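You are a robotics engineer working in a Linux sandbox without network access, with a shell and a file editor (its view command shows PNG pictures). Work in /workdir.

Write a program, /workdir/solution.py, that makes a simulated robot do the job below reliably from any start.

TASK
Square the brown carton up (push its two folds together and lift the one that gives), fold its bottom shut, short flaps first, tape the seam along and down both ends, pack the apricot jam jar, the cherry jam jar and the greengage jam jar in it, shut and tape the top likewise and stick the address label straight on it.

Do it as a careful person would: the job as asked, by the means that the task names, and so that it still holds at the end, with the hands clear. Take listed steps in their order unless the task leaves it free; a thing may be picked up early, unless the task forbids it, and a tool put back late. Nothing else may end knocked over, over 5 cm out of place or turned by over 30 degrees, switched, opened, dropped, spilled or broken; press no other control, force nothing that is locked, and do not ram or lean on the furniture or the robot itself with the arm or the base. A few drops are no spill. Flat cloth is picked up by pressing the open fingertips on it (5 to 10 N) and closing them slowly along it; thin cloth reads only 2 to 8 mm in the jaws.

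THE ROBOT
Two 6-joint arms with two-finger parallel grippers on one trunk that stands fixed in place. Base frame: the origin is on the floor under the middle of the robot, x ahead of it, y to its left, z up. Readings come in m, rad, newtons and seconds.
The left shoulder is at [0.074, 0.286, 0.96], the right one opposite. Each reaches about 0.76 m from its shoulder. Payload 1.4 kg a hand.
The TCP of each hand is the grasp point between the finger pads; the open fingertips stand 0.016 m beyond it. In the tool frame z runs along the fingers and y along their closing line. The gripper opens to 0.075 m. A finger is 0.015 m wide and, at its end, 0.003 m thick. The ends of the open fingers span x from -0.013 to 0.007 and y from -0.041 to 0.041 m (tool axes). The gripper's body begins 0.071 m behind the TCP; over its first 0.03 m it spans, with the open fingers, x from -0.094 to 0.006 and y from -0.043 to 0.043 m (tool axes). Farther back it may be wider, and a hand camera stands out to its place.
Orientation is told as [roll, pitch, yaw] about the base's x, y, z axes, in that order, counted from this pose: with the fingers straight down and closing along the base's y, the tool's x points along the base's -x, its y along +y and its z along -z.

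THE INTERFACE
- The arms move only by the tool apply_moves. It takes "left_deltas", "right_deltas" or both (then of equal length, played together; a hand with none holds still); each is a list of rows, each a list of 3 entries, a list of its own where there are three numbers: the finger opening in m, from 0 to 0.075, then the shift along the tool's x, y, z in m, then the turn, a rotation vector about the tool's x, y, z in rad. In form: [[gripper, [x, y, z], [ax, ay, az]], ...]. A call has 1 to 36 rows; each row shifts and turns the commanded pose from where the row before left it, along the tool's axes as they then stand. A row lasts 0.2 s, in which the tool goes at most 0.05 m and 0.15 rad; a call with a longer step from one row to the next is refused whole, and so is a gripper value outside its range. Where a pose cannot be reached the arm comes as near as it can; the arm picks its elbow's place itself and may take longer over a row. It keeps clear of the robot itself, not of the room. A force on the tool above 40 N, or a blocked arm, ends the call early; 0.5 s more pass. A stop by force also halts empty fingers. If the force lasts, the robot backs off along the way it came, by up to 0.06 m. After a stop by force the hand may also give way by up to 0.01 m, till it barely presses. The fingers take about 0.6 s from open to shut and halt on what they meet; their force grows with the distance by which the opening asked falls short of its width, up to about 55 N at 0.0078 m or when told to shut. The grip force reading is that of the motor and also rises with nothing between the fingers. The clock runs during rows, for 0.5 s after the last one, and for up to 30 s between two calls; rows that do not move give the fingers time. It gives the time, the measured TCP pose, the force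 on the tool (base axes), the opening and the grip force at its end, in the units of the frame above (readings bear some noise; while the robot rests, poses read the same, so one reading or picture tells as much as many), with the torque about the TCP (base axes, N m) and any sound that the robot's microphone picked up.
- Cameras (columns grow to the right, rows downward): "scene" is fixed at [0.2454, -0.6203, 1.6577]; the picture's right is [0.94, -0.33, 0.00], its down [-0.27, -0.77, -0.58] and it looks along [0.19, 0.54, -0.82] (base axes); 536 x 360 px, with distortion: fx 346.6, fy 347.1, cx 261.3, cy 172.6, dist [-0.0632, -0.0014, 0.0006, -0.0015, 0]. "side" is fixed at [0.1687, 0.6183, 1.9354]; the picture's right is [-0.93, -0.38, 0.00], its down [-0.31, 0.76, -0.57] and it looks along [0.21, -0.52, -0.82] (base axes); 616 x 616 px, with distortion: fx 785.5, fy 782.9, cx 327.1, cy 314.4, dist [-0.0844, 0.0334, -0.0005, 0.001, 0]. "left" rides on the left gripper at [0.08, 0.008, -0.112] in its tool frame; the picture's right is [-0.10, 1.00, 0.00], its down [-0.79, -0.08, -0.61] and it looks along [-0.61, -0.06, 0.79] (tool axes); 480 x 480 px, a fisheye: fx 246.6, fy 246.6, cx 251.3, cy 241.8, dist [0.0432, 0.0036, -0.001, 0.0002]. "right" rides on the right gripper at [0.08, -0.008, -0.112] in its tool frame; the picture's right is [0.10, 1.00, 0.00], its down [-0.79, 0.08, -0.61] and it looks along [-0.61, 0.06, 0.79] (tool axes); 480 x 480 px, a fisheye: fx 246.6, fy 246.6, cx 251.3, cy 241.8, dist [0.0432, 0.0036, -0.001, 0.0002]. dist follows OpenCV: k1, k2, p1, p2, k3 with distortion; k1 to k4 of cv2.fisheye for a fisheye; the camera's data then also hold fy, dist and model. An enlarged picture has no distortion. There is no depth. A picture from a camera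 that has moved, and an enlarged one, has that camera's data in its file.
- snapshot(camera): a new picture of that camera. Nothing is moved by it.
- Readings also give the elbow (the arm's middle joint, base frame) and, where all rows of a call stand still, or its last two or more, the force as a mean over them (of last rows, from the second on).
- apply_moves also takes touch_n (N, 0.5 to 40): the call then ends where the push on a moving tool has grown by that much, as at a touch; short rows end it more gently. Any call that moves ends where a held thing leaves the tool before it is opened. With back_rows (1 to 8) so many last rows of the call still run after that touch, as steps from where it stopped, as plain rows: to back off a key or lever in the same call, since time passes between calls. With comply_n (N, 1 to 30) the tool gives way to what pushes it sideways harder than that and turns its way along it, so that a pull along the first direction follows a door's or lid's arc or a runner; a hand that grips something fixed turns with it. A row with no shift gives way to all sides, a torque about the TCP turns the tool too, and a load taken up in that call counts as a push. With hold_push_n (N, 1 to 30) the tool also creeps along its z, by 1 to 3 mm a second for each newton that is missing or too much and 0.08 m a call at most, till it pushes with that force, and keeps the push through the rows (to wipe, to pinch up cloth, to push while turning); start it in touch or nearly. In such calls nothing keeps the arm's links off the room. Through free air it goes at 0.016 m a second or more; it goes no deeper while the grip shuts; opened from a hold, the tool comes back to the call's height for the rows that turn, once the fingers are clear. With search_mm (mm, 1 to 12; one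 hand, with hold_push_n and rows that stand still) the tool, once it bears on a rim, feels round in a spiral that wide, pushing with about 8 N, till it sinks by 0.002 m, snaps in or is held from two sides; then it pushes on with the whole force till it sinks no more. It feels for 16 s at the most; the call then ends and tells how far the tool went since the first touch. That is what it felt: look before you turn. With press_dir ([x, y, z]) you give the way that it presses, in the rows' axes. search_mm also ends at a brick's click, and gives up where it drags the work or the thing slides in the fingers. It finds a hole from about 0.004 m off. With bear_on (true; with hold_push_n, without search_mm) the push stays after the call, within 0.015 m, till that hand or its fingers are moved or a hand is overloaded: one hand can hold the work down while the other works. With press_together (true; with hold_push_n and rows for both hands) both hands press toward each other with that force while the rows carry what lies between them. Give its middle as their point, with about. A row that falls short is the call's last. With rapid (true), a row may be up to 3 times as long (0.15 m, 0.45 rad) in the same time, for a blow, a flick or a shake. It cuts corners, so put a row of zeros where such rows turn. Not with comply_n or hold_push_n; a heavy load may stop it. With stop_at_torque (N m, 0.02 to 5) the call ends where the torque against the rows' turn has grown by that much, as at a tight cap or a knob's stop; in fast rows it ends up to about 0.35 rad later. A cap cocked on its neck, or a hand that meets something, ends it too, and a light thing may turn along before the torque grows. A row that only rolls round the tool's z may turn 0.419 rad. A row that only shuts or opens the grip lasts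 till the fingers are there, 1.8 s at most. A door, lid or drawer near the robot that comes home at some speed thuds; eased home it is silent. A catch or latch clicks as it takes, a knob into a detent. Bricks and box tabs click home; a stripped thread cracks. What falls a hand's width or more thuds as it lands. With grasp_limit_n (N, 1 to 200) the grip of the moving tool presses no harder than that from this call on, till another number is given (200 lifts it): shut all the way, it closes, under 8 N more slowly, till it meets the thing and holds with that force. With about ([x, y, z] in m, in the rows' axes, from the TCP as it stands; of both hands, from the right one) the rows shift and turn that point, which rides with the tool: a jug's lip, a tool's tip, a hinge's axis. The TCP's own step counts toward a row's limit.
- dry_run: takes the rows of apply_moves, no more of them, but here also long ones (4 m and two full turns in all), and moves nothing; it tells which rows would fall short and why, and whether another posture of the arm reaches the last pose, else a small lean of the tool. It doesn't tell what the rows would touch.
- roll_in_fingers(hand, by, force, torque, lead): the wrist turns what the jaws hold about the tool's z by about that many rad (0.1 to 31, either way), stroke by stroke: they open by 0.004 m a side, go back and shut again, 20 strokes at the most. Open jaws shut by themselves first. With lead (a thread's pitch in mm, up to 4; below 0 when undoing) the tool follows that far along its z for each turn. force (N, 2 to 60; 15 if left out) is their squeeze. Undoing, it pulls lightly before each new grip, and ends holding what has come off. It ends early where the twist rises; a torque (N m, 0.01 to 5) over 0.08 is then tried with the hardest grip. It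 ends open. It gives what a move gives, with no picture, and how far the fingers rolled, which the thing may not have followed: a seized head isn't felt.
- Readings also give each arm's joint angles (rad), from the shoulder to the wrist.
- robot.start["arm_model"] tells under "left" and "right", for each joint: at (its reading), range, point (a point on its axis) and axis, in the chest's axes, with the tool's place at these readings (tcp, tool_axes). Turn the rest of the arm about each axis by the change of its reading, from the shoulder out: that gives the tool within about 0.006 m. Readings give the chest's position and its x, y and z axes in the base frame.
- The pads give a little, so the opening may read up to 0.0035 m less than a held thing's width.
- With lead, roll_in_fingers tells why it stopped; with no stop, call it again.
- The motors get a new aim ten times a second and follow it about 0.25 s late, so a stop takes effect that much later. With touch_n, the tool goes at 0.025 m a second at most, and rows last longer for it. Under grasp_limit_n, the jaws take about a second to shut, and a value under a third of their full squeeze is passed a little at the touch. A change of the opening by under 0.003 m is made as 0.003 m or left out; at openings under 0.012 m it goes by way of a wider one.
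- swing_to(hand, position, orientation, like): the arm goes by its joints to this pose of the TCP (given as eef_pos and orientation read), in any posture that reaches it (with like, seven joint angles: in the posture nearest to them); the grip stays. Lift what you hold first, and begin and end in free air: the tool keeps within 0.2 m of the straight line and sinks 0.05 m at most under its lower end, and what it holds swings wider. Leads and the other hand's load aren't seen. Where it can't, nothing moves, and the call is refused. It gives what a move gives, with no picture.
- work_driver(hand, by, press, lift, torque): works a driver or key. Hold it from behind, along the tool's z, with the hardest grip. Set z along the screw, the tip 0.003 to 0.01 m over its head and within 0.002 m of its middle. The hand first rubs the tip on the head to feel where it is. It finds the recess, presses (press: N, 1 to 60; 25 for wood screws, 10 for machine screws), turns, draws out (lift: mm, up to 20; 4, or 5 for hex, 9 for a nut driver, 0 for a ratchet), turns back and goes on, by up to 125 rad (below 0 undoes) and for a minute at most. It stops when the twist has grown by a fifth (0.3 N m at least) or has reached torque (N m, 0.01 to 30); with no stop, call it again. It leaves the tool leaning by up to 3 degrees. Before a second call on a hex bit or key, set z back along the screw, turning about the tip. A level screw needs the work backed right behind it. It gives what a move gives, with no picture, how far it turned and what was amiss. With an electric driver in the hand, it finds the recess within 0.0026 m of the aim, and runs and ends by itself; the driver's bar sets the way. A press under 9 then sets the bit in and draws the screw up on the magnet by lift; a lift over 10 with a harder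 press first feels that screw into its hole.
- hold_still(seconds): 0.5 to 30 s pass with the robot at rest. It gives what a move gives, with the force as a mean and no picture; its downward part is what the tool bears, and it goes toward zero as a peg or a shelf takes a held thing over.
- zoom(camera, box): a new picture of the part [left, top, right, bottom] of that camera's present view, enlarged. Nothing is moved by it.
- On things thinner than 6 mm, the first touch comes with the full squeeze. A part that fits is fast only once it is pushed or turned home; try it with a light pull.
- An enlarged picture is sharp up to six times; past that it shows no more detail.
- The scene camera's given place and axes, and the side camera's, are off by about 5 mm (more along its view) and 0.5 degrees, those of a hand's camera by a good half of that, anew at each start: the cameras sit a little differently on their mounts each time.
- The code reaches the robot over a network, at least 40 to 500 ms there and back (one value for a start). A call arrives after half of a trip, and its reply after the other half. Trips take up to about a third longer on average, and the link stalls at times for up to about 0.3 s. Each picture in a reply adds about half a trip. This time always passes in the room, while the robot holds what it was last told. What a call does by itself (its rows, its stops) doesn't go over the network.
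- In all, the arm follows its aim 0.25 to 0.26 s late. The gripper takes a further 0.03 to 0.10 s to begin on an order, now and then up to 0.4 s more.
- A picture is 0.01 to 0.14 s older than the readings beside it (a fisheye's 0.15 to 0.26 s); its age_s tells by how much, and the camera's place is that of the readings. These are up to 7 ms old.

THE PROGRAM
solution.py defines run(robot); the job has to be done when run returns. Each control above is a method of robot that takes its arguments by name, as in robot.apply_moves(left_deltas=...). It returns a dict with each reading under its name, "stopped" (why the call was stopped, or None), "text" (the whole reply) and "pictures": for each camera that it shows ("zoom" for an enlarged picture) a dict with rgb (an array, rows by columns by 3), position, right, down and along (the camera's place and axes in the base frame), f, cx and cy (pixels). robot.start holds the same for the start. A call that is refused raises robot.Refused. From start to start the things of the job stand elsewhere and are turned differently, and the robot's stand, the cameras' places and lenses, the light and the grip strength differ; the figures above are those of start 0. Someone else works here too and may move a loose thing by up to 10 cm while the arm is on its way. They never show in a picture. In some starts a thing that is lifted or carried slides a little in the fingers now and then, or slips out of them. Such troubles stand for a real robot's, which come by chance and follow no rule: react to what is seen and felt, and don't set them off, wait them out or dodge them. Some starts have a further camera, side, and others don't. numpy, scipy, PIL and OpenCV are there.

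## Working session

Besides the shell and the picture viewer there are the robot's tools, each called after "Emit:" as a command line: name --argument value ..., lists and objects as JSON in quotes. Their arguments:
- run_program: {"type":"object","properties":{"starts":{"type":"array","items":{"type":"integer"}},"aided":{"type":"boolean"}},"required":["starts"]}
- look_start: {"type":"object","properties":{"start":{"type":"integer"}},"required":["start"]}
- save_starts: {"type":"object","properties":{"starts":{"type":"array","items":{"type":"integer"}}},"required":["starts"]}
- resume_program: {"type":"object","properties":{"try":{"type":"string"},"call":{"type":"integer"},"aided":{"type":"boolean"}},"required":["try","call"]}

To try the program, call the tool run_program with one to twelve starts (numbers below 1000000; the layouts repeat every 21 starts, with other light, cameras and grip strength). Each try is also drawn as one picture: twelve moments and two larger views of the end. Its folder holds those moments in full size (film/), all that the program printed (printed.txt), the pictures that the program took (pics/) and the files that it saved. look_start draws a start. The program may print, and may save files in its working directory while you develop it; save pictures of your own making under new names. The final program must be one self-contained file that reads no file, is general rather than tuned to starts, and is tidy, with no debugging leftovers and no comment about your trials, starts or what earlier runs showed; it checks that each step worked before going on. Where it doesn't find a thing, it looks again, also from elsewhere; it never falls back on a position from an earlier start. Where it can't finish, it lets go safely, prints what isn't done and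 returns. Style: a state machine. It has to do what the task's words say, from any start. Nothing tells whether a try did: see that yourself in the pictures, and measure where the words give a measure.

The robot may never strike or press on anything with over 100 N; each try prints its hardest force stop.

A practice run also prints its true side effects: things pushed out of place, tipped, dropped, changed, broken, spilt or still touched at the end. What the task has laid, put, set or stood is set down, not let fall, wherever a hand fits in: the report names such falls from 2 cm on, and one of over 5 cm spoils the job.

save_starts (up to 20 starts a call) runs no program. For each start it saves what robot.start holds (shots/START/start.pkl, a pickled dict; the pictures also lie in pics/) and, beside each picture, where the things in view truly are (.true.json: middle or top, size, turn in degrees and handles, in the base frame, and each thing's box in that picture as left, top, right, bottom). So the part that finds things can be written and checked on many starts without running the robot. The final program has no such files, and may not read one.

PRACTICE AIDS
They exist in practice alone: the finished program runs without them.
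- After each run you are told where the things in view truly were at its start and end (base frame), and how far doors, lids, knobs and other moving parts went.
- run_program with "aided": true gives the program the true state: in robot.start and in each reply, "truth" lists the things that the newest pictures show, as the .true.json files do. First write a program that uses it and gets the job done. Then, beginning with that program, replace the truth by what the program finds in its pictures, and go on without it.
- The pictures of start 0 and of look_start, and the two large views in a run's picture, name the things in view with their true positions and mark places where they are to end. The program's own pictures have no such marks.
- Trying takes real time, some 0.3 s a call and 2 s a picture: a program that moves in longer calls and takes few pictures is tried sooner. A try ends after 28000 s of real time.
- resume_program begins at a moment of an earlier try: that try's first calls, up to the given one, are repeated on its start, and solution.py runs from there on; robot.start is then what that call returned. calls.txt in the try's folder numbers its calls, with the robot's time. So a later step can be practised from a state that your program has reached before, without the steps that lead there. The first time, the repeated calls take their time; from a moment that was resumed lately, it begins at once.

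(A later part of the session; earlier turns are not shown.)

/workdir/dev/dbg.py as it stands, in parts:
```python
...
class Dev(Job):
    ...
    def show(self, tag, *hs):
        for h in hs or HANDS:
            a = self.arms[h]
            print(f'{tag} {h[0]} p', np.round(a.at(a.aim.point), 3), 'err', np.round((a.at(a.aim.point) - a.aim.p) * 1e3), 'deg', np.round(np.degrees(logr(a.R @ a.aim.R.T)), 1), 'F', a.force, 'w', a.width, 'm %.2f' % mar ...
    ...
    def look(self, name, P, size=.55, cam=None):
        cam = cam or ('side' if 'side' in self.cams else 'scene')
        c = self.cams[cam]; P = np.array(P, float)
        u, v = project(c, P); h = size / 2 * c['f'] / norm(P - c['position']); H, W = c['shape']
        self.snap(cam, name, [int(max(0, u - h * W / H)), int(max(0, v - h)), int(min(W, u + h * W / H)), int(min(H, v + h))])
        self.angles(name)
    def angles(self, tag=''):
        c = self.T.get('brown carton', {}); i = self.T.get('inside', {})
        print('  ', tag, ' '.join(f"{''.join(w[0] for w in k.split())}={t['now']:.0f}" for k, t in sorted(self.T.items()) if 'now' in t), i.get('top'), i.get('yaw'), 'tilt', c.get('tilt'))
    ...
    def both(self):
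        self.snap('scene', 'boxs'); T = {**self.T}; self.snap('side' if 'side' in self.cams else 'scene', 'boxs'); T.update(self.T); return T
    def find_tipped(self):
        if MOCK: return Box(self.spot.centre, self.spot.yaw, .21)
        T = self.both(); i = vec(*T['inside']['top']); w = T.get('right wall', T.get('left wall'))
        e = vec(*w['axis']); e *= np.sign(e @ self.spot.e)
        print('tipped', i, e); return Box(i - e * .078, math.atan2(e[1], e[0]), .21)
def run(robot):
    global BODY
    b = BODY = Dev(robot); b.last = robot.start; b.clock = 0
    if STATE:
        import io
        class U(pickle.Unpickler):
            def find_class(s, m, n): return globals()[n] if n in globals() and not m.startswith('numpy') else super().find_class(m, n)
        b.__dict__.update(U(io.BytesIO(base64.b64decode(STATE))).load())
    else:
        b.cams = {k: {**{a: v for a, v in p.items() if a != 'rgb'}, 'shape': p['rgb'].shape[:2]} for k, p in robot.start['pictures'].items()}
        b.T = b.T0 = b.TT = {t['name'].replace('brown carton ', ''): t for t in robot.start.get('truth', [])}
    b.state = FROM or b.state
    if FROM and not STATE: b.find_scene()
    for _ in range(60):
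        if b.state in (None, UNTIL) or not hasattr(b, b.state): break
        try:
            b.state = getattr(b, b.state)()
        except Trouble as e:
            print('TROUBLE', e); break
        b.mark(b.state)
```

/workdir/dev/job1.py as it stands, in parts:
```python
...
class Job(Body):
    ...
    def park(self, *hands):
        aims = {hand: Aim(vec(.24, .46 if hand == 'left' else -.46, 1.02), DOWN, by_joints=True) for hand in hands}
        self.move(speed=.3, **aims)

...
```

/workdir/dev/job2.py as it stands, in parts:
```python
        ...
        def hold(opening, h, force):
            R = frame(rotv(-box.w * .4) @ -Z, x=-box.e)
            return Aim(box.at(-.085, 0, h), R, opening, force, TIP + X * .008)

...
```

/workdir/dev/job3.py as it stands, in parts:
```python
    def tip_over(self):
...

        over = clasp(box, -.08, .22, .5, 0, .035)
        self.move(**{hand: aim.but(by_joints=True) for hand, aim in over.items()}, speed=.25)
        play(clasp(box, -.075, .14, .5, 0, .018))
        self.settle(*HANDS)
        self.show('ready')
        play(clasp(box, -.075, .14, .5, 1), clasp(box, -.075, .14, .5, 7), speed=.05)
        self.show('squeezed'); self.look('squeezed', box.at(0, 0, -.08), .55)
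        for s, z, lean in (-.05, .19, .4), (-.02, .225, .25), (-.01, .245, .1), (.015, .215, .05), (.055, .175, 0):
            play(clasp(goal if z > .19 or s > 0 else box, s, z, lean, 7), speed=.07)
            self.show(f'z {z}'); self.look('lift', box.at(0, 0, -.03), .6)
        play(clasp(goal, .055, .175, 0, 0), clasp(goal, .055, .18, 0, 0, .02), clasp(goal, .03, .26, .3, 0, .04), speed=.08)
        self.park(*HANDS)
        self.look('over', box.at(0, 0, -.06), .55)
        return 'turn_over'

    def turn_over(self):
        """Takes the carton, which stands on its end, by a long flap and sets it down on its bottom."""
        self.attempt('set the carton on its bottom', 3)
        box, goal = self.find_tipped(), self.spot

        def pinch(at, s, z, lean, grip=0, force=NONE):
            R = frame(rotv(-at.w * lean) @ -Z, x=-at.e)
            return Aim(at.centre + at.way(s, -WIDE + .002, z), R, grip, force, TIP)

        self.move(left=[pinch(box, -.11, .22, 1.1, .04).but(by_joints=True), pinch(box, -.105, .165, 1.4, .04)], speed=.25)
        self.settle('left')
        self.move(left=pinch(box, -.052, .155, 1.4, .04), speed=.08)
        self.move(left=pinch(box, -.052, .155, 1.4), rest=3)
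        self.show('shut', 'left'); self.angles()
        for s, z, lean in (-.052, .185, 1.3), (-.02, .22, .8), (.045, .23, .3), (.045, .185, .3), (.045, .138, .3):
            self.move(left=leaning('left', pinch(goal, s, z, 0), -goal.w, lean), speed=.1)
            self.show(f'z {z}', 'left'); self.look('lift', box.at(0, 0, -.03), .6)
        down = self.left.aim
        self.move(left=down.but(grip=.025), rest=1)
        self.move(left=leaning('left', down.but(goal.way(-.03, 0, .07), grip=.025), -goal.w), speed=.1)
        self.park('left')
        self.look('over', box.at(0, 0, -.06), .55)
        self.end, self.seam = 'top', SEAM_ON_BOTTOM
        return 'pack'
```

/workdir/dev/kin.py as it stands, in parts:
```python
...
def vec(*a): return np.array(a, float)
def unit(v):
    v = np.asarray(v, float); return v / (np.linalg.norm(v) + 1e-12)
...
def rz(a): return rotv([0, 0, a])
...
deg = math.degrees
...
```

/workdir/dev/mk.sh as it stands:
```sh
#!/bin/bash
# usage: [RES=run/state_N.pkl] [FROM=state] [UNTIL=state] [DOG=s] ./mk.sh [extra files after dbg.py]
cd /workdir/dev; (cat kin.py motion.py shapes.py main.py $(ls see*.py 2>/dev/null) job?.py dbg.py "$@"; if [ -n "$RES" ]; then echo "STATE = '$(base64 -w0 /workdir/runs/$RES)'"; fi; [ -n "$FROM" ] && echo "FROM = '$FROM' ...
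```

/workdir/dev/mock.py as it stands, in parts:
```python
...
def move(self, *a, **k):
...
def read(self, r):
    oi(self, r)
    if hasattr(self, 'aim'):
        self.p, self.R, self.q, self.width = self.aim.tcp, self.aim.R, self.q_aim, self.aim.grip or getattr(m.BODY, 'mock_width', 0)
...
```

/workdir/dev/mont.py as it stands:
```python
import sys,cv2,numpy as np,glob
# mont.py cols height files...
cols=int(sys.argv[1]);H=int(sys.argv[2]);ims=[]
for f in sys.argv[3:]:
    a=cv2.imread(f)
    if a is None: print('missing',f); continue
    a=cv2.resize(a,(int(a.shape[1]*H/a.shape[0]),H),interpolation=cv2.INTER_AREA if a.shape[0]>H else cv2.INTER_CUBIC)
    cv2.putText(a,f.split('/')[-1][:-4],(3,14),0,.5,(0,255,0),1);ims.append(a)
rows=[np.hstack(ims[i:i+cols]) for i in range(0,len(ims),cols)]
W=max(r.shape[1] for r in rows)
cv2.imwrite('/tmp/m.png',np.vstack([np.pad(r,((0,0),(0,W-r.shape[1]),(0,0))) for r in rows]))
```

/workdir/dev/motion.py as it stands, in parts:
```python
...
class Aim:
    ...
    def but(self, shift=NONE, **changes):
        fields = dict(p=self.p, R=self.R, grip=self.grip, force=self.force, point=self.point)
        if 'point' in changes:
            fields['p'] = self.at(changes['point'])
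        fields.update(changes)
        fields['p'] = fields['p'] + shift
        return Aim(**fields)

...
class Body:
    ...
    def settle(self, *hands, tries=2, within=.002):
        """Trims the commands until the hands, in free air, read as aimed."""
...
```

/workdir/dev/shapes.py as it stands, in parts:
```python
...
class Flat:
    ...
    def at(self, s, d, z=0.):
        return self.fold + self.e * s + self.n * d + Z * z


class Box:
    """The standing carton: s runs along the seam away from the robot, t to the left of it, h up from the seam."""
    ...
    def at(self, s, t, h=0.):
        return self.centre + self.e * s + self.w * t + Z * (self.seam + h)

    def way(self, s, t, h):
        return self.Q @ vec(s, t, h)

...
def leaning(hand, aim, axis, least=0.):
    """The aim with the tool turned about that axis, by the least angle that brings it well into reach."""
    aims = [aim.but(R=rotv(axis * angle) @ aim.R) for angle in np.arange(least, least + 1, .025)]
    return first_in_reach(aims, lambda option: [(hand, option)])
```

```bash
cd /workdir/dev; sed -i 's/pinch(box, -.105, .165, 1.4, .04)/pinch(box, -.1, .16, 1.2, .04)/; s/pinch(box, -.11, .22, 1.1, .04)/pinch(box, -.125, .23, .9, .04)/; s/-.052, .155, 1.4/-.055, .148, 1.4/g' job3.py; FROM=tip_over ./mk.sh;  timeout 300 python3 mock.py 0 11 7 10;  RES=075_start11/state_119.pkl FROM=tip_over DOG=400 ./mk.sh
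```

```text
ok
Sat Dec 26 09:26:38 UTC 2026
--- start 0
spot [ 0.451 -0.02   0.74 ]
!!! NEAR turn_over:812 ('left', 'TRUNK')  -1mm
!!! NEAR turn_over:814 ('left', 'TRUNK')  8mm
wall 1 s
sim time 46
--- start 11
spot [ 0.45   -0.0065  0.74  ]
!!! NEAR turn_over:812 ('left', 'TRUNK')  -2mm
!!! NEAR turn_over:814 ('left', 'TRUNK')  6mm
wall 1 s
sim time 45
--- start 7
spot [0.45  0.011 0.74 ]
!!! NEAR turn_over:812 ('left', 'TRUNK')  -2mm
!!! NEAR turn_over:814 ('left', 'TRUNK')  6mm
wall 1 s
sim time 46
--- start 10
spot [0.491 0.06  0.74 ]
wall 1 s
sim time 47
ok
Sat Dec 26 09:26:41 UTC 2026
```

Emit:
resume_program --try "075_start11" --call 119 --aided true

```text
start 11: the program crashed; ended at 275 s after 24 calls; force stops 0; side effects: none; picture: runs/078_start11/film.png
truly, at the start (base frame, m): brown carton middle [0.415, 0.065, 0.742], turned -86.0 degrees; apricot jam jar middle [0.379, -0.288, 0.782], turned -112.0 degrees; brown carton inside top [0.373, 0.062, 0.818], turned -86.0 degrees; cherry jam jar middle [0.338, -0.39, 0.782], turned -112.0 degrees; greengage jam jar middle [0.438, -0.371, 0.782], turned -112.0 degrees; address label middle [0.373, 0.281, 0.815], turned -97.0 degrees; brown carton right bottom flap middle [0.346, -0.12, 0.744], turned to -0.0 degrees (shut 90.0, open 0.0); brown carton back bottom flap middle [0.34, -0.091, 0.751], turned to 0.0 degrees (shut 90.0, open 0.0); brown carton right wall middle [0.429, -0.114, 0.744], turned to 2.0 degrees (shut 90.0, open 0.0); label feeder middle [0.399, 0.278, 0.777], turned -97.0 degrees; brown carton back wall middle [0.426, -0.084, 0.751], turned to 178.0 degrees (shut 90.0, open 0.0); jam board middle [0.396, -0.354, 0.746], turned -112.0 degrees; brown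 carton right top flap middle [0.511, -0.108, 0.744], turned to -0.0 degrees (shut 90.0, open 0.0); brown carton back top flap middle [0.512, -0.077, 0.751], turned to 0.0 degrees (shut 90.0, open 0.0); brown carton front bottom flap middle [0.328, 0.059, 0.742], turned to 0.0 degrees (shut 90.0, open 0.0); brown carton left bottom flap middle [0.33, 0.089, 0.748], turned to 0.0 degrees (shut 90.0, open 0.0)
truly, at the end (base frame, m): brown carton middle [0.442, -0.087, 0.848], turned -120.0 degrees; apricot jam jar middle [0.379, -0.288, 0.782], turned -112.0 degrees; cherry jam jar middle [0.338, -0.39, 0.782], turned -112.0 degrees; greengage jam jar middle [0.438, -0.371, 0.782], turned -112.0 degrees; address label middle [0.373, 0.281, 0.815], turned -97.0 degrees; jam board middle [0.396, -0.354, 0.746], turned -112.0 degrees; label feeder middle [0.399, 0.278, 0.777], turned -97.0 degrees
truly, parts that move: brown carton right bottom flap turns from 90 (shut) to 0 (open) degrees: -0 at the start, -0 to 89.9 on the way, 89.8 at the end; brown carton back bottom flap turns from 90 (shut) to 0 (open) degrees: 0 at the start, 0 to 90.2 on the way, 90.1 at the end; brown carton right wall turns from 90 (shut) to 0 (open) degrees: 2 at the start, 2 to 90 on the way, 90 at the end; brown carton back wall turns from 90 (shut) to 0 (open) degrees: 178 at the start, 89.9 to 178 on the way, 90 at the end; brown carton right top flap turns from 90 (shut) to 0 (open) degrees: -0 at the start, -0 to -0 on the way, -0 at the end; brown carton back top flap turns from 90 (shut) to 0 (open) degrees: 0 at the start, 0 to 0.1 on the way, 0.1 at the end; brown carton front bottom flap turns from 90 (shut) to 0 (open) degrees: 0 at the start, 0 to 90.1 on the way, 90.1 at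 the end; brown carton left bottom flap turns from 90 (shut) to 0 (open) degrees: 0 at the start, 0 to 89.9 on the way, 89.8 at the end
w=90 fbf=90 ftf=1 lbf=90 ltf=1 lw=90 rbf=90 [0.445, 0.029, 0.906] -30.0 tilt 90
z 0.19 l p [0.442 0.122 0.929] err [ 6.  2. -1.] deg [-0.2 -1.3  0.1] F [ 0.9  5.2 -0.8] w 0.075 m 0.18
z 0.19 r p [ 0.368 -0.01   0.933] err [4. 1. 3.] deg [ 0.7 -1.7 -0.6] F [-4.  -7.  -1.9] w 0.075 m 0.76
   lift bbf=90 btf=0 bw=90 fbf=90 ftf=1 lbf=90 ltf=1 lw=90 rbf=90 rw=90 [0.474, 0.014, 0.931] -31.0 tilt 91
z 0.225 l p [0.469 0.073 0.965] err [-1.  4.  0.] deg [0.8 0.3 0.1] F [ 0.3  6.1 -1.9] w 0.075 m 0.11
z 0.225 r p [ 0.4   -0.062  0.963] err [ 4. -1. -2.] deg [-0.4 -1.2 -0.4] F [-5.1 -6.6 -1.6] w 0.075 m 0.92
   lift bbf=90 btf=0 bw=90 fbf=90 ftf=1 lbf=90 ltf=1 lw=90 rbf=90 rw=90 [0.502, -0.033, 0.933] -30.0 tilt 90
z 0.245 l p [0.481 0.068 0.973] err [  2.   4. -12.] deg [1.8 0.8 0.6] F [ 3.1  6.4 -2.8] w 0.075 m 0.13
z 0.245 r p [ 0.41  -0.066  0.986] err [6. 1. 1.] deg [-0.  -1.8 -0.4] F [-5.8 -5.8 -0.9] w 0.075 m 1.02
   lift bbf=90 btf=0 bw=90 fbf=90 ftf=1 lbf=90 ltf=1 lw=90 rbf=90 rw=90 [0.48, -0.026, 0.907] -49.0 tilt 95
z 0.215 l p [0.499 0.054 0.952] err [-1.  3. -3.] deg [ 1.4  0.3 -0. ] F [-1.   5.7 -1.8] w 0.075 m 0.11
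z 0.215 r p [ 0.428 -0.081  0.953] err [ 3. -2. -2.] deg [-0.7 -0.7 -0.6] F [-5.  -5.5 -0.9] w 0.075 m 0.98
   lift bbf=90 btf=0 bw=90 fbf=90 ftf=1 lbf=90 ltf=1 lw=90 rbf=90 rw=90 [0.499, -0.034, 0.877] -32.0 tilt 90
z 0.175 l p [0.534 0.034 0.92 ] err [-1.  3.  5.] deg [0.4 0.2 0.3] F [-0.9  7.6  1. ] w 0.075 m 0.09
z 0.175 r p [ 0.461 -0.098  0.915] err [ 1.  1. -0.] deg [ 0.2 -0.4  0. ] F [-6.1 -5.3  0.4] w 0.075 m 0.89
   lift bbf=90 btf=0 bw=90 fbf=90 ftf=1 lbf=90 ltf=1 lw=90 rbf=90 rw=90 [0.513, -0.04, 0.848] 151.0 tilt 90
   over  [0.518, -0.043, 0.848] -120.0 tilt 90
== mark turn_over call 141 t=273.4
wall 69 s
Traceback (most recent call last):
  File "solution.py", line 961, in run
    _run(robot)
    ~~~~^^^^^^^
  File "solution.py", line 937, in run
    b.state = getattr(b, b.state)()
              ~~~~~~~~~~~~~~~~~~~^^
  File "solution.py", line 806, in turn_over
    box, goal = self.find_tipped(), self.spot
                ~~~~~~~~~~~~~~~~^^
  File "solution.py", line 919, in find_tipped
    e = vec(*w['axis']); e *= np.sign(e @ self.spot.e)
             ~^^^^^^^^
TypeError: 'NoneType' object is not subscriptable
```

```bash
cd /workdir/runs/078_start11; head -24 printed.txt | cut -c1-130; python3 /workdir/dev/mont.py 5 260 $(ls p1*.png | grep -v box)
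```

```text
   box lbf=90 lw=90 [0.444, 0.03, 0.906] -29.0 tilt 90
box [0.4439 0.0301 0.906 ] -29.000000000000004 90.1
ready l p [0.424 0.148 0.882] err [0. 0. 2.] deg [-0.1  0.1  0.2] F [-1.3 -1.2 -0.8] w 0.0749 m 0.41
ready r p [ 0.334 -0.015  0.879] err [ 1.  0. -1.] deg [ 0.2 -0.3 -0. ] F [ 0.9 -1.2  0. ] w 0.0748 m 0.49
squeezed l p [0.414 0.133 0.878] err [-1.  1. -2.] deg [-0.1  0.7  0.2] F [ 5.2  6.4 -0.9] w 0.075 m 0.50
squeezed r p [ 0.342 -0.001  0.878] err [ 0. -1. -2.] deg [ 0.1  0.2 -0.4] F [-4.2 -6.7  0.7] w 0.075 m 0.51
   squeezed bbf=90 btf=0 bw=90 fbf=90 ftf=1 lbf=90 ltf=1 lw=90 rbf=90 [0.445, 0.029, 0.906] -30.0 tilt 90
z 0.19 l p [0.442 0.122 0.929] err [ 6.  2. -1.] deg [-0.2 -1.3  0.1] F [ 0.9  5.2 -0.8] w 0.075 m 0.18
z 0.19 r p [ 0.368 -0.01   0.933] err [4. 1. 3.] deg [ 0.7 -1.7 -0.6] F [-4.  -7.  -1.9] w 0.075 m 0.76
   lift bbf=90 btf=0 bw=90 fbf=90 ftf=1 lbf=90 ltf=1 lw=90 rbf=90 rw=90 [0.474, 0.014, 0.931] -31.0 tilt 91
z 0.225 l p [0.469 0.073 0.965] err [-1.  4.  0.] deg [0.8 0.3 0.1] F [ 0.3  6.1 -1.9] w 0.075 m 0.11
z 0.225 r p [ 0.4   -0.062  0.963] err [ 4. -1. -2.] deg [-0.4 -1.2 -0.4] F [-5.1 -6.6 -1.6] w 0.075 m 0.92
   lift bbf=90 btf=0 bw=90 fbf=90 ftf=1 lbf=90 ltf=1 lw=90 rbf=90 rw=90 [0.502, -0.033, 0.933] -30.0 tilt 90
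z 0.245 l p [0.481 0.068 0.973] err [  2.   4. -12.] deg [1.8 0.8 0.6] F [ 3.1  6.4 -2.8] w 0.075 m 0.13
z 0.245 r p [ 0.41  -0.066  0.986] err [6. 1. 1.] deg [-0.  -1.8 -0.4] F [-5.8 -5.8 -0.9] w 0.075 m 1.02
   lift bbf=90 btf=0 bw=90 fbf=90 ftf=1 lbf=90 ltf=1 lw=90 rbf=90 rw=90 [0.48, -0.026, 0.907] -49.0 tilt 95
z 0.215 l p [0.499 0.054 0.952] err [-1.  3. -3.] deg [ 1.4  0.3 -0. ] F [-1.   5.7 -1.8] w 0.075 m 0.11
z 0.215 r p [ 0.428 -0.081  0.953] err [ 3. -2. -2.] deg [-0.7 -0.7 -0.6] F [-5.  -5.5 -0.9] w 0.075 m 0.98
   lift bbf=90 btf=0 bw=90 fbf=90 ftf=1 lbf=90 ltf=1 lw=90 rbf=90 rw=90 [0.499, -0.034, 0.877] -32.0 tilt 90
z 0.175 l p [0.534 0.034 0.92 ] err [-1.  3.  5.] deg [0.4 0.2 0.3] F [-0.9  7.6  1. ] w 0.075 m 0.09
z 0.175 r p [ 0.461 -0.098  0.915] err [ 1.  1. -0.] deg [ 0.2 -0.4  0. ] F [-6.1 -5.3  0.4] w 0.075 m 0.89
   lift bbf=90 btf=0 bw=90 fbf=90 ftf=1 lbf=90 ltf=1 lw=90 rbf=90 rw=90 [0.513, -0.04, 0.848] 151.0 tilt 90
   over  [0.518, -0.043, 0.848] -120.0 tilt 90
== mark turn_over call 141 t=273.4
```

View /tmp/m.png

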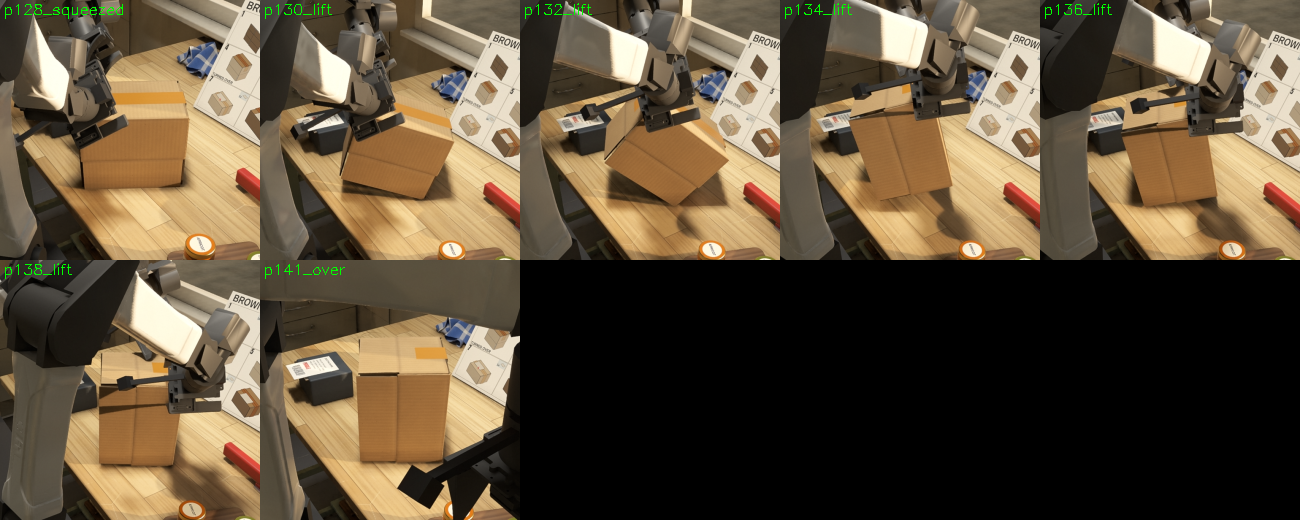

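```bash
cd /workdir/dev
python3 - <<'E'
s=open('/workdir/dev/dbg.py').read()
a=s.index("        if MOCK: return Box(self.spot.centre, self.spot.yaw, .21)"); b=s.index("def run(robot)")
s=s[:a]+"""        if MOCK: return Box(self.spot.at(.02, 0), self.spot.yaw, .21)
        T = self.both(); i = vec(*T['inside']['top']); n = i - T['brown carton']['centre']
        n = unit(vec(n[0], n[1], 0)); a = math.atan2(n[1], n[0]); side = np.sign(n @ self.spot.w); yaw = a - side * math.atan2(.076, .042)
        print('tipped', i, deg(yaw)); return Box(i - rz(yaw) @ X * .078, yaw, .21)
"""+s[b:]
open('/workdir/dev/dbg.py','w').write(s)
E
sed -i 's/(-.01, .245, .1), (.015, .215, .05), (.055, .175, 0)/(0, .245, .1), (.035, .215, .05), (.075, .175, 0)/; s/goal, .055, .175, 0, 0), clasp(goal, .055, .18, 0, 0, .02), clasp(goal, .03, .26/goal, .075, .175, 0, 0), clasp(goal, .075, .18, 0, 0, .02), clasp(goal, .04, .26/' job3.py; FROM=tip_over ./mk.sh;  timeout 300 python3 mock.py 0 11 7 10;  RES=078_start11/state_141.pkl DOG=400 ./mk.sh
```

```text
ok
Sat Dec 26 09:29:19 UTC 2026
--- start 0
spot [ 0.451 -0.02   0.74 ]
wall 1 s
sim time 46
--- start 11
spot [ 0.45   -0.0065  0.74  ]
wall 1 s
sim time 45
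--- start 7
spot [0.45  0.011 0.74 ]
wall 1 s
sim time 46
--- start 10
spot [0.491 0.06  0.74 ]
wall 1 s
sim time 47
ok
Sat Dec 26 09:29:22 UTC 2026
```

Emit:
resume_program --try "078_start11" --call 141 --aided true

```text
start 11: the program ran to its end; ended at 304 s after 21 calls; force stops 0; side effects: none; picture: runs/079_start11/film.png
truly, at the start (base frame, m): brown carton middle [0.415, 0.065, 0.742], turned -86.0 degrees; apricot jam jar middle [0.379, -0.288, 0.782], turned -112.0 degrees; brown carton inside top [0.373, 0.062, 0.818], turned -86.0 degrees; cherry jam jar middle [0.338, -0.39, 0.782], turned -112.0 degrees; greengage jam jar middle [0.438, -0.371, 0.782], turned -112.0 degrees; address label middle [0.373, 0.281, 0.815], turned -97.0 degrees; brown carton right bottom flap middle [0.346, -0.12, 0.744], turned to -0.0 degrees (shut 90.0, open 0.0); brown carton back bottom flap middle [0.34, -0.091, 0.751], turned to 0.0 degrees (shut 90.0, open 0.0); brown carton right wall middle [0.429, -0.114, 0.744], turned to 2.0 degrees (shut 90.0, open 0.0); label feeder middle [0.399, 0.278, 0.777], turned -97.0 degrees; brown carton back wall middle [0.426, -0.084, 0.751], turned to 178.0 degrees (shut 90.0, open 0.0); jam board middle [0.396, -0.354, 0.746], turned -112.0 degrees; brown carton right top flap middle [0.511, -0.108, 0.744], turned to -0.0 degrees (shut 90.0, open 0.0); brown carton back top flap middle [0.512, -0.077, 0.751], turned to 0.0 degrees (shut 90.0, open 0.0); brown carton front bottom flap middle [0.328, 0.059, 0.742], turned to 0.0 degrees (shut 90.0, open 0.0); brown carton left bottom flap middle [0.33, 0.089, 0.748], turned to 0.0 degrees (shut 90.0, open 0.0)
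truly, at the end (base frame, m): brown carton middle [0.502, -0.128, 0.814], turned 153.0 degrees; apricot jam jar middle [0.379, -0.288, 0.782], turned -112.0 degrees; brown carton inside top [0.546, -0.064, 0.773], turned 153.0 degrees; cherry jam jar middle [0.338, -0.39, 0.782], turned -112.0 degrees; greengage jam jar middle [0.438, -0.371, 0.782], turned -112.0 degrees; address label middle [0.373, 0.281, 0.815], turned -97.0 degrees; jam board middle [0.396, -0.354, 0.746], turned -112.0 degrees; label feeder middle [0.399, 0.278, 0.777], turned -97.0 degrees; brown carton front top flap middle [0.483, -0.118, 0.897], turned to 0.5 degrees (shut 90.0, open 0.0)
truly, parts that move: brown carton right bottom flap turns from 90 (shut) to 0 (open) degrees: -0 at the start, -0 to 89.9 on the way, 89.8 at the end; brown carton back bottom flap turns from 90 (shut) to 0 (open) degrees: 0 at the start, 0 to 90.2 on the way, 90 at the end; brown carton right wall turns from 90 (shut) to 0 (open) degrees: 2 at the start, 2 to 90 on the way, 90 at the end; brown carton back wall turns from 90 (shut) to 0 (open) degrees: 178 at the start, 89.9 to 178 on the way, 90 at the end; brown carton right top flap turns from 90 (shut) to 0 (open) degrees: -0 at the start, -0 to 1.1 on the way, 1 at the end; brown carton back top flap turns from 90 (shut) to 0 (open) degrees: 0 at the start, 0 to 0.1 on the way, 0 at the end; brown carton front bottom flap turns from 90 (shut) to 0 (open) degrees: 0 at the start, 0 to 90.1 on the way, 90 at the end; brown carton left bottom flap turns from 90 (shut) to 0 (open) degrees: 0 at the start, 0 to 89.9 on the way, 89.7 at the end
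tipped [ 0.518 -0.043  0.848] -31.00499134288394
shut l p [ 0.366 -0.041  0.891] err [-0. -4.  3.] deg [-0.  -0.7 -0.9] F [-1.9  1.9  1.1] w 0.0026 m 0.33
    bbf=90 btf=0 bw=90 fbf=90 ftf=1 lbf=90 ltf=1 lw=90 rtf=1 rw=90 [0.517, -0.042, 0.849] -99.0 tilt 90
z 0.185 l p [ 0.369 -0.046  0.93 ] err [ 1. -2.  5.] deg [-1.3 -0.7 -0.4] F [-0.3  0.7 -1.7] w 0.0026 m 0.48
   lift bbf=90 btf=0 bw=90 fbf=90 ftf=1 lbf=90 ltf=1 lw=90 rtf=1 rw=90 [0.513, -0.038, 0.864] 157.0 tilt 91
z 0.22 l p [ 0.393 -0.06   0.957] err [-3. -0. -3.] deg [-0.5  1.  -0.8] F [-1.9  1.7 -3.3] w 0.0026 m 1.04
   lift bbf=90 btf=0 bw=90 fbf=90 ftf=-0 lbf=90 ltf=1 lw=90 rtf=1 rw=90 [0.498, -0.037, 0.84] 151.0 tilt 91
z 0.23 l p [ 0.454 -0.098  0.974] err [ 1. -6.  4.] deg [-1.8 -0.4 -0.2] F [-2.6  1.7 -3.1] w 0.0026 m 0.08
   lift bbf=90 btf=0 bw=90 fbf=90 ftf=-1 lbf=90 ltf=1 lw=90 rtf=1 rw=90 [0.531, -0.06, 0.839] 152.0 tilt 91
z 0.185 l p [ 0.451 -0.096  0.942] err [-2. -4. 17.] deg [-1.9 -0.7 -0.5] F [-0.6  0.9  6.6] w 0.0026 m 0.10
   lift bbf=90 btf=0 bw=90 fbf=90 ftf=1 lbf=90 ltf=1 lw=90 rtf=1 rw=90 [0.526, -0.056, 0.809] 151.0 tilt 90
z 0.138 l p [ 0.467 -0.104  0.937] err [ 15. -12.  59.] deg [-6.2 -5.7  0.1] F [-1.9  3.  11.3] w 0.0027 m 0.09
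   lift bbf=90 btf=0 bw=90 fbf=90 ftf=2 lbf=90 ltf=1 lw=90 rtf=1 rw=90 [0.531, -0.057, 0.802] 152.0 tilt 90
   over ftf=0 [0.546, -0.064, 0.773] 153.0 tilt 90
== mark pack call 162 t=303.4
wall 72 s
```

```bash
cd /workdir/runs/079_start11; head -6 printed.txt | cut -c1-130; python3 /workdir/dev/mont.py 6 220 $(ls p1*.png | grep -v box)
```

```text
tipped [ 0.518 -0.043  0.848] -31.00499134288394
shut l p [ 0.366 -0.041  0.891] err [-0. -4.  3.] deg [-0.  -0.7 -0.9] F [-1.9  1.9  1.1] w 0.0026 m 0.33
    bbf=90 btf=0 bw=90 fbf=90 ftf=1 lbf=90 ltf=1 lw=90 rtf=1 rw=90 [0.517, -0.042, 0.849] -99.0 tilt 90
z 0.185 l p [ 0.369 -0.046  0.93 ] err [ 1. -2.  5.] deg [-1.3 -0.7 -0.4] F [-0.3  0.7 -1.7] w 0.0026 m 0.48
   lift bbf=90 btf=0 bw=90 fbf=90 ftf=1 lbf=90 ltf=1 lw=90 rtf=1 rw=90 [0.513, -0.038, 0.864] 157.0 tilt 91
z 0.22 l p [ 0.393 -0.06   0.957] err [-3. -0. -3.] deg [-0.5  1.  -0.8] F [-1.9  1.7 -3.3] w 0.0026 m 1.04
```

View /tmp/m.png

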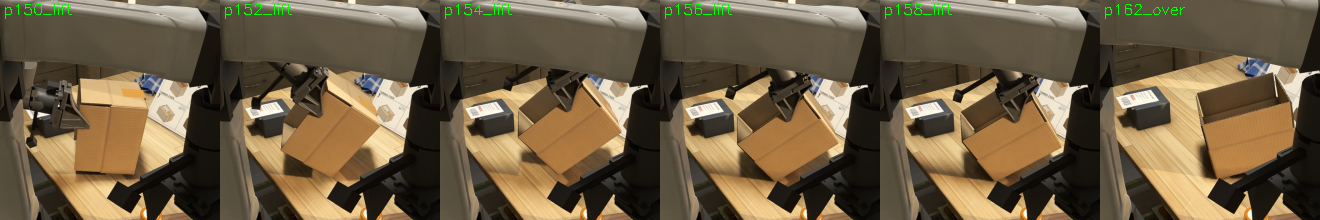

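```bash
cd /workdir/dev; python3 - <<'E'
s=open('job3.py').read()
a=s.index("        self.move(left=[pinch(box, -.125, .23"); b=s.index("        self.park('left')\n        self.look('over'")
s=s[:a]+"""        def hold(s, z):
            return leaning('left', pinch(goal, s, z, 0), -goal.w, .1)

        self.move(left=[pinch(box, -.125, .23, .9, .04).but(by_joints=True), pinch(box, -.1, .14, 1.3, .04)], speed=.25)
        self.settle('left')
        self.move(left=pinch(box, -.055, .125, 1.45, .04), speed=.08)
        self.move(left=pinch(box, -.055, .125, 1.45), rest=3)
        self.show('shut', 'left'); self.angles()
        self.move(left=[pinch(box, -.055, .17, 1.3), pinch(goal, -.04, .205, .8), hold(-.03, .205), hold(-.025, .17)], speed=.1)
        self.show('edge', 'left'); self.look('edge', box.at(0, 0, -.03), .6)
        self.move(left=hold(-.025, .17), rest=2, options=dict(grasp_limit_n=4))
        print(self.last['left_finger_force'], self.left.width)
        for s, z in (0, .157), (.02, .138):
            self.move(left=hold(s, z), speed=.06)
            self.show(f'z {z}', 'left'); self.look('arc', box.at(0, 0, -.03), .6); print(self.last['left_finger_force'])
        down = self.left.aim
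        self.move(left=down.but(grip=.025), rest=1, options=dict(grasp_limit_n=200))
        self.move(left=leaning('left', down.but(goal.way(-.03, 0, .07), grip=.025), -goal.w), speed=.1)
"""+s[b:]
open('job3.py','w').write(s)
E
FROM=tip_over ./mk.sh;  timeout 300 python3 mock.py 0 11 7 10;  RES=078_start11/state_141.pkl DOG=400 ./mk.sh
```

```text
ok
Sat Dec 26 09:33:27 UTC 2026
--- start 0
spot [ 0.451 -0.02   0.74 ]
0.0 0.003
0.0
0.0
wall 1 s
sim time 47
--- start 11
spot [ 0.45   -0.0065  0.74  ]
0.0 0.003
0.0
0.0
wall 1 s
sim time 46
--- start 7
spot [0.45  0.011 0.74 ]
0.0 0.003
0.0
0.0
wall 1 s
sim time 46
--- start 10
spot [0.491 0.06  0.74 ]
0.1 0.003
0.1
0.1
wall 1 s
sim time 47
ok
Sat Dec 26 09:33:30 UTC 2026
```

Emit:
resume_program --try "078_start11" --call 141 --aided true

```text
start 11: the program crashed; ended at 274 s after 2 calls; force stops 0; side effects: none; picture: runs/080_start11/film.png
truly, at the start (base frame, m): brown carton middle [0.415, 0.065, 0.742], turned -86.0 degrees; apricot jam jar middle [0.379, -0.288, 0.782], turned -112.0 degrees; brown carton inside top [0.373, 0.062, 0.818], turned -86.0 degrees; cherry jam jar middle [0.338, -0.39, 0.782], turned -112.0 degrees; greengage jam jar middle [0.438, -0.371, 0.782], turned -112.0 degrees; address label middle [0.373, 0.281, 0.815], turned -97.0 degrees; brown carton right bottom flap middle [0.346, -0.12, 0.744], turned to -0.0 degrees (shut 90.0, open 0.0); brown carton back bottom flap middle [0.34, -0.091, 0.751], turned to 0.0 degrees (shut 90.0, open 0.0); brown carton right wall middle [0.429, -0.114, 0.744], turned to 2.0 degrees (shut 90.0, open 0.0); label feeder middle [0.399, 0.278, 0.777], turned -97.0 degrees; brown carton back wall middle [0.426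, -0.084, 0.751], turned to 178.0 degrees (shut 90.0, open 0.0); jam board middle [0.396, -0.354, 0.746], turned -112.0 degrees; brown carton right top flap middle [0.511, -0.108, 0.744], turned to -0.0 degrees (shut 90.0, open 0.0); brown carton back top flap middle [0.512, -0.077, 0.751], turned to 0.0 degrees (shut 90.0, open 0.0); brown carton front bottom flap middle [0.328, 0.059, 0.742], turned to 0.0 degrees (shut 90.0, open 0.0); brown carton left bottom flap middle [0.33, 0.089, 0.748], turned to 0.0 degrees (shut 90.0, open 0.0)
truly, at the end (base frame, m): brown carton middle [0.442, -0.087, 0.848], turned -120.0 degrees; apricot jam jar middle [0.379, -0.288, 0.782], turned -112.0 degrees; cherry jam jar middle [0.338, -0.39, 0.782], turned -112.0 degrees; greengage jam jar middle [0.438, -0.371, 0.782], turned -112.0 degrees; address label middle [0.373, 0.281, 0.815], turned -97.0 degrees; jam board middle [0.396, -0.354, 0.746], turned -112.0 degrees; label feeder middle [0.399, 0.278, 0.777], turned -97.0 degrees
truly, parts that move: brown carton right bottom flap turns from 90 (shut) to 0 (open) degrees: -0 at the start, -0 to -0 on the way, -0 at the end; brown carton back bottom flap turns from 90 (shut) to 0 (open) degrees: 0 at the start, 0 to 0 on the way, 0 at the end; brown carton right wall turns from 90 (shut) to 0 (open) degrees: 2 at the start, 2 to 2 on the way, 2 at the end; brown carton back wall turns from 90 (shut) to 0 (open) degrees: 178 at the start, 178 to 178 on the way, 178 at the end; brown carton right top flap turns from 90 (shut) to 0 (open) degrees: -0 at the start, -0 to -0 on the way, -0 at the end; brown carton back top flap turns from 90 (shut) to 0 (open) degrees: 0 at the start, 0 to 0 on the way, 0 at the end;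 brown carton front bottom flap turns from 90 (shut) to 0 (open) degrees: 0 at the start, 0 to 0 on the way, 0 at the end; brown carton left bottom flap turns from 90 (shut) to 0 (open) degrees: 0 at the start, 0 to 0 on the way, 0 at the end
wall 3 s
Traceback (most recent call last):
  File "solution.py", line 967, in run
    _run(robot)
    ~~~~^^^^^^^
  File "solution.py", line 944, in run
    b.state = getattr(b, b.state)()
              ~~~~~~~~~~~~~~~~~~~^^
  File "solution.py", line 806, in turn_over
    box, goal = self.find_tipped(), self.spot
                ~~~~~~~~~~~~~~~~^^
  File "solution.py", line 925, in find_tipped
    T = self.both(); i = vec(*T['inside']['top']); n = i - T['brown carton']['centre']
                              ~^^^^^^^^^^
KeyError: 'inside'
```

```bash
cd /workdir/runs/080_start11; python3 /workdir/dev/mont.py 6 220 $(ls p1*.png | grep -v box)
```

```text
Traceback (most recent call last):
  File "/workdir/dev/mont.py", line 10, in <module>
    W=max(r.shape[1] for r in rows)
ValueError: max() iterable argument is empty
```

View /tmp/m.png

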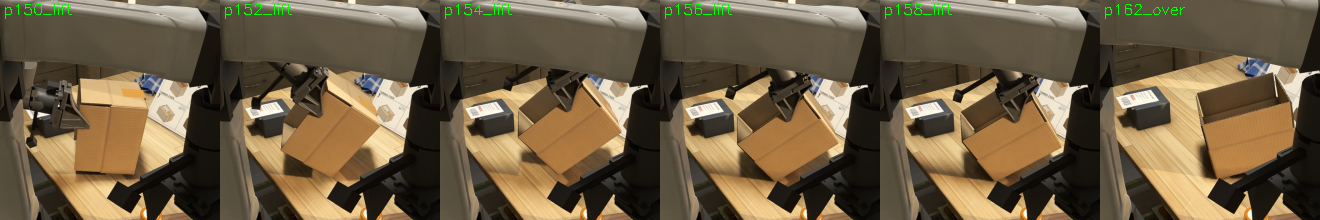

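```bash
cd /workdir/dev; sed -i "s/T = self.both(); i = vec/self.both(); T = self.TT; i = vec/" dbg.py; RES=078_start11/state_141.pkl DOG=400 ./mk.sh
```

```text
ok
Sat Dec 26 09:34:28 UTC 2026
```

Emit:
resume_program --try "078_start11" --call 141 --aided true

```text
start 11: the program crashed; ended at 294 s after 12 calls; force stops 0; side effects: parcel front top is still touched; picture: runs/081_start11/film.png
truly, at the start (base frame, m): brown carton middle [0.415, 0.065, 0.742], turned -86.0 degrees; apricot jam jar middle [0.379, -0.288, 0.782], turned -112.0 degrees; brown carton inside top [0.373, 0.062, 0.818], turned -86.0 degrees; cherry jam jar middle [0.338, -0.39, 0.782], turned -112.0 degrees; greengage jam jar middle [0.438, -0.371, 0.782], turned -112.0 degrees; address label middle [0.373, 0.281, 0.815], turned -97.0 degrees; brown carton right bottom flap middle [0.346, -0.12, 0.744], turned to -0.0 degrees (shut 90.0, open 0.0); brown carton back bottom flap middle [0.34, -0.091, 0.751], turned to 0.0 degrees (shut 90.0, open 0.0); brown carton right wall middle [0.429, -0.114, 0.744], turned to 2.0 degrees (shut 90.0, open 0.0); label feeder middle [0.399, 0.278, 0.777], turned -97.0 degrees; brown carton back wall middle [0.426, -0.084, 0.751], turned to 178.0 degrees (shut 90.0, open 0.0); jam board middle [0.396, -0.354, 0.746], turned -112.0 degrees; brown carton right top flap middle [0.511, -0.108, 0.744], turned to -0.0 degrees (shut 90.0, open 0.0); brown carton back top flap middle [0.512, -0.077, 0.751], turned to 0.0 degrees (shut 90.0, open 0.0); brown carton front bottom flap middle [0.328, 0.059, 0.742], turned to 0.0 degrees (shut 90.0, open 0.0); brown carton left bottom flap middle [0.33, 0.089, 0.748], turned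 to 0.0 degrees (shut 90.0, open 0.0)
truly, at the end (base frame, m): brown carton middle [0.411, -0.075, 0.812], turned 151.0 degrees; apricot jam jar middle [0.379, -0.288, 0.782], turned -112.0 degrees; brown carton inside top [0.456, -0.013, 0.771], turned 151.0 degrees; cherry jam jar middle [0.338, -0.39, 0.782], turned -112.0 degrees; greengage jam jar middle [0.438, -0.371, 0.782], turned -112.0 degrees; address label middle [0.373, 0.281, 0.815], turned -97.0 degrees; brown carton front top flap middle [0.394, -0.066, 0.896], turned to -0.1 degrees (shut 90.0, open 0.0); brown carton left top flap middle [0.522, -0.049, 0.916], turned to 1.2 degrees (shut 90.0, open 0.0); brown carton right top flap middle [0.341, 0.051, 0.868], turned to 1.0 degrees (shut 90.0, open 0.0); brown carton back top flap middle [0.468, 0.069, 0.896], turned to 0.1 degrees (shut 90.0, open 0.0); brown carton left wall middle [0.539, -0.058, 0.836], turned to 90.0 degrees (shut 90.0, open 0.0); brown carton front bottom flap middle [0.439, -0.047, 0.765], turned to 90.0 degrees (shut 90.0, open 0.0); brown carton left bottom flap middle [0.516, -0.045, 0.784], turned to 89.7 degrees (shut 90.0, open 0.0); brown carton right wall middle [0.357, 0.042, 0.787], turned to 90.0 degrees (shut 90.0, open 0.0); brown carton back wall middle [0.485, 0.059, 0.812], turned to 90.0 degrees (shut 90.0, open 0.0); brown carton right bottom flap middle [0.398, 0.019, 0.753], turned to 89.7 degrees (shut 90.0, open 0.0)
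truly, parts that move: brown carton right bottom flap turns from 90 (shut) to 0 (open) degrees: -0 at the start, -0 to 89.8 on the way, 89.7 at the end; brown carton back bottom flap turns from 90 (shut) to 0 (open) degrees: 0 at the start, 0 to 90.1 on the way, 90.1 at the end; brown carton right wall turns from 90 (shut) to 0 (open) degrees: 2 at the start, 2 to 90 on the way, 90 at the end; brown carton back wall turns from 90 (shut) to 0 (open) degrees: 178 at the start, 90 to 178 on the way, 90 at the end; brown carton right top flap turns from 90 (shut) to 0 (open) degrees: -0 at the start, -0 to 1.1 on the way, 1 at the end; brown carton back top flap turns from 90 (shut) to 0 (open) degrees: 0 at the start, 0 to 0.1 on the way, 0.1 at the end; brown carton front bottom flap turns from 90 (shut) to 0 (open) degrees: 0 at the start, 0 to 90.1 on the way, 90 at the end; brown carton left bottom flap turns from 90 (shut) to 0 (open) degrees: 0 at the start, 0 to 89.8 on the way, 89.7 at the end
tipped [ 0.518 -0.043  0.848] -31.00499134288394
shut l p [ 0.367 -0.04   0.868] err [ 1. -3.  3.] deg [ 0.1 -0.4 -0.5] F [-1.6  1.1  1.2] w 0.0026 m 0.09
    bbf=90 btf=0 bw=90 fbf=90 ftf=0 lbf=90 ltf=1 lw=90 rbf=90 rtf=1 rw=90 None None tilt 90
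edge l p [ 0.394 -0.062  0.916] err [ 2. -5.  6.] deg [-1.6 -0.7  0.1] F [-2.9  2.9 -0.9] w 0.0026 m 0.11
   edge btf=0 bw=90 fbf=90 ftf=-0 lbf=90 ltf=1 lw=90 rbf=90 rtf=1 rw=90 [0.452, -0.011, 0.782] 151.0 tilt 90
6.4 0.0033
z 0.157 l p [ 0.414 -0.072  0.906] err [ 0. -2.  9.] deg [-1.1 -0.3  0.2] F [-0.1 -1.2  0.7] w 0.0035 m 0.11
   arc btf=0 bw=90 fbf=90 ftf=-0 lbf=90 ltf=1 lw=90 rbf=90 rtf=1 rw=90 [0.456, -0.013, 0.771] 151.0 tilt 90
wall 47 s
Traceback (most recent call last):
  File "solution.py", line 967, in run
    _run(robot)
    ~~~~^^^^^^^
  File "solution.py", line 944, in run
    b.state = getattr(b, b.state)()
              ~~~~~~~~~~~~~~~~~~~^^
  File "solution.py", line 826, in turn_over
    self.show(f'z {z}', 'left'); self.look('arc', box.at(0, 0, -.03), .6); print(self.last['left_finger_force'])
                                                                                 ~~~~~~~~~^^^^^^^^^^^^^^^^^^^^^
KeyError: 'left_finger_force'
```

```bash
cd /workdir/runs/081_start11; python3 /workdir/dev/mont.py 6 220 $(ls p1*.png | grep -v box)
```

```text
(no output)
```

View /tmp/m.png

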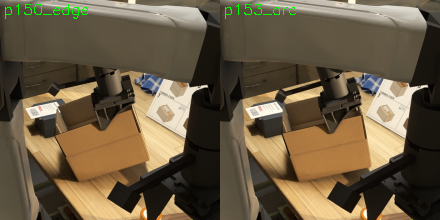

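```bash
cd /workdir/dev; sed -i "s/; print(self.last\['left_finger_force'\])//; s/for s, z in (0, .157), (.02, .138):/for s, z in (0, .157), (.02, .136):/; s/self.move(left=hold(s, z), speed=.06)/self.move(left=hold(s, z).but(force=-Z * 2), speed=.06)/; s/down = self.left.aim$/down = self.left.aim.but(force=NONE)/" job3.py; RES=078_start11/state_141.pkl DOG=400 ./mk.sh; timeout 100 python3 mock.py 11
```

```text
ok
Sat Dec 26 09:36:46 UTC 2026
--- start 11
0.0 0.003
wall 0 s
sim time 24
```

Emit:
resume_program --try "078_start11" --call 141 --aided true

```text
start 11: the program ran to its end; ended at 303 s after 18 calls; force stops 0; side effects: none; picture: runs/082_start11/film.png
truly, at the start (base frame, m): brown carton middle [0.415, 0.065, 0.742], turned -86.0 degrees; apricot jam jar middle [0.379, -0.288, 0.782], turned -112.0 degrees; brown carton inside top [0.373, 0.062, 0.818], turned -86.0 degrees; cherry jam jar middle [0.338, -0.39, 0.782], turned -112.0 degrees; greengage jam jar middle [0.438, -0.371, 0.782], turned -112.0 degrees; address label middle [0.373, 0.281, 0.815], turned -97.0 degrees; brown carton right bottom flap middle [0.346, -0.12, 0.744], turned to -0.0 degrees (shut 90.0, open 0.0); brown carton back bottom flap middle [0.34, -0.091, 0.751], turned to 0.0 degrees (shut 90.0, open 0.0); brown carton right wall middle [0.429, -0.114, 0.744], turned to 2.0 degrees (shut 90.0, open 0.0); label feeder middle [0.399, 0.278, 0.777], turned -97.0 degrees; brown carton back wall middle [0.426, -0.084, 0.751], turned to 178.0 degrees (shut 90.0, open 0.0); jam board middle [0.396, -0.354, 0.746], turned -112.0 degrees; brown carton right top flap middle [0.511, -0.108, 0.744], turned to -0.0 degrees (shut 90.0, open 0.0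); brown carton back top flap middle [0.512, -0.077, 0.751], turned to 0.0 degrees (shut 90.0, open 0.0); brown carton front bottom flap middle [0.328, 0.059, 0.742], turned to 0.0 degrees (shut 90.0, open 0.0); brown carton left bottom flap middle [0.33, 0.089, 0.748], turned to 0.0 degrees (shut 90.0, open 0.0)
truly, at the end (base frame, m): brown carton middle [0.408, -0.071, 0.79], turned 152.0 degrees; apricot jam jar middle [0.379, -0.288, 0.782], turned -112.0 degrees; brown carton inside top [0.445, -0.004, 0.748], turned 152.0 degrees; cherry jam jar middle [0.338, -0.39, 0.782], turned -112.0 degrees; greengage jam jar middle [0.438, -0.371, 0.782], turned -112.0 degrees; address label middle [0.373, 0.281, 0.815], turned -97.0 degrees; jam board middle [0.396, -0.354, 0.746], turned -112.0 degrees; label feeder middle [0.399, 0.278, 0.777], turned -97.0 degrees
truly, parts that move: brown carton right bottom flap turns from 90 (shut) to 0 (open) degrees: -0 at the start, -0 to 89.8 on the way, 89.7 at the end; brown carton back bottom flap turns from 90 (shut) to 0 (open) degrees: 0 at the start, 0 to 90.1 on the way, 90.1 at the end; brown carton right wall turns from 90 (shut) to 0 (open) degrees: 2 at the start, 2 to 90 on the way, 90 at the end; brown carton back wall turns from 90 (shut) to 0 (open) degrees: 178 at the start, 90 to 178 on the way, 90 at the end; brown carton right top flap turns from 90 (shut) to 0 (open) degrees: -0 at the start, -0 to 1.1 on the way, 1 at the end; brown carton back top flap turns from 90 (shut) to 0 (open) degrees: 0 at the start, 0 to 0.1 on the way, 0.1 at the end; brown carton front bottom flap turns from 90 (shut) to 0 (open) degrees: 0 at the start, 0 to 90.1 on the way, 90 at the end; brown carton left bottom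 flap turns from 90 (shut) to 0 (open) degrees: 0 at the start, 0 to 89.8 on the way, 89.7 at the end
tipped [ 0.518 -0.043  0.848] -31.00499134288394
shut l p [ 0.368 -0.04   0.868] err [ 2. -3.  3.] deg [-0.1 -0.7 -0.4] F [-1.4  1.   1. ] w 0.0026 m 0.09
    bbf=90 btf=0 bw=90 fbf=90 ftf=0 lbf=90 ltf=1 lw=90 rbf=90 rtf=1 rw=90 None None tilt 91
edge l p [ 0.396 -0.062  0.916] err [ 4. -5.  6.] deg [-1.5 -1.3  0.2] F [-3.3  3.5  0.4] w 0.0026 m 0.11
   edge btf=0 bw=90 fbf=90 ftf=-0 lbf=90 ltf=1 lw=90 rbf=90 rtf=1 rw=90 [0.453, -0.01, 0.782] 151.0 tilt 90
6.8 0.0033
z 0.157 l p [ 0.42  -0.074  0.902] err [ 7. -4.  5.] deg [-1.4 -1.6  0.4] F [ 1.1 -0.4  2.5] w 0.0035 m 0.11
   arc btf=0 bw=90 fbf=90 ftf=-0 lbf=90 ltf=1 lw=90 rbf=90 rtf=1 rw=90 [0.458, -0.012, 0.767] 151.0 tilt 90
z 0.136 l p [ 0.433 -0.081  0.879] err [ 2. -1.  3.] deg [-0.3 -0.8  0.4] F [-3.9  2.8  1.5] w 0.0033 m 0.08
   arc btf=0 bw=90 fbf=90 ftf=-1 lbf=90 ltf=1 lw=90 rbf=90 rtf=1 rw=90 [0.445, -0.004, 0.748] 152.0 tilt 90
   over  [0.445, -0.004, 0.748] 152.0 tilt 90
== mark pack call 159 t=302.9
wall 62 s
```

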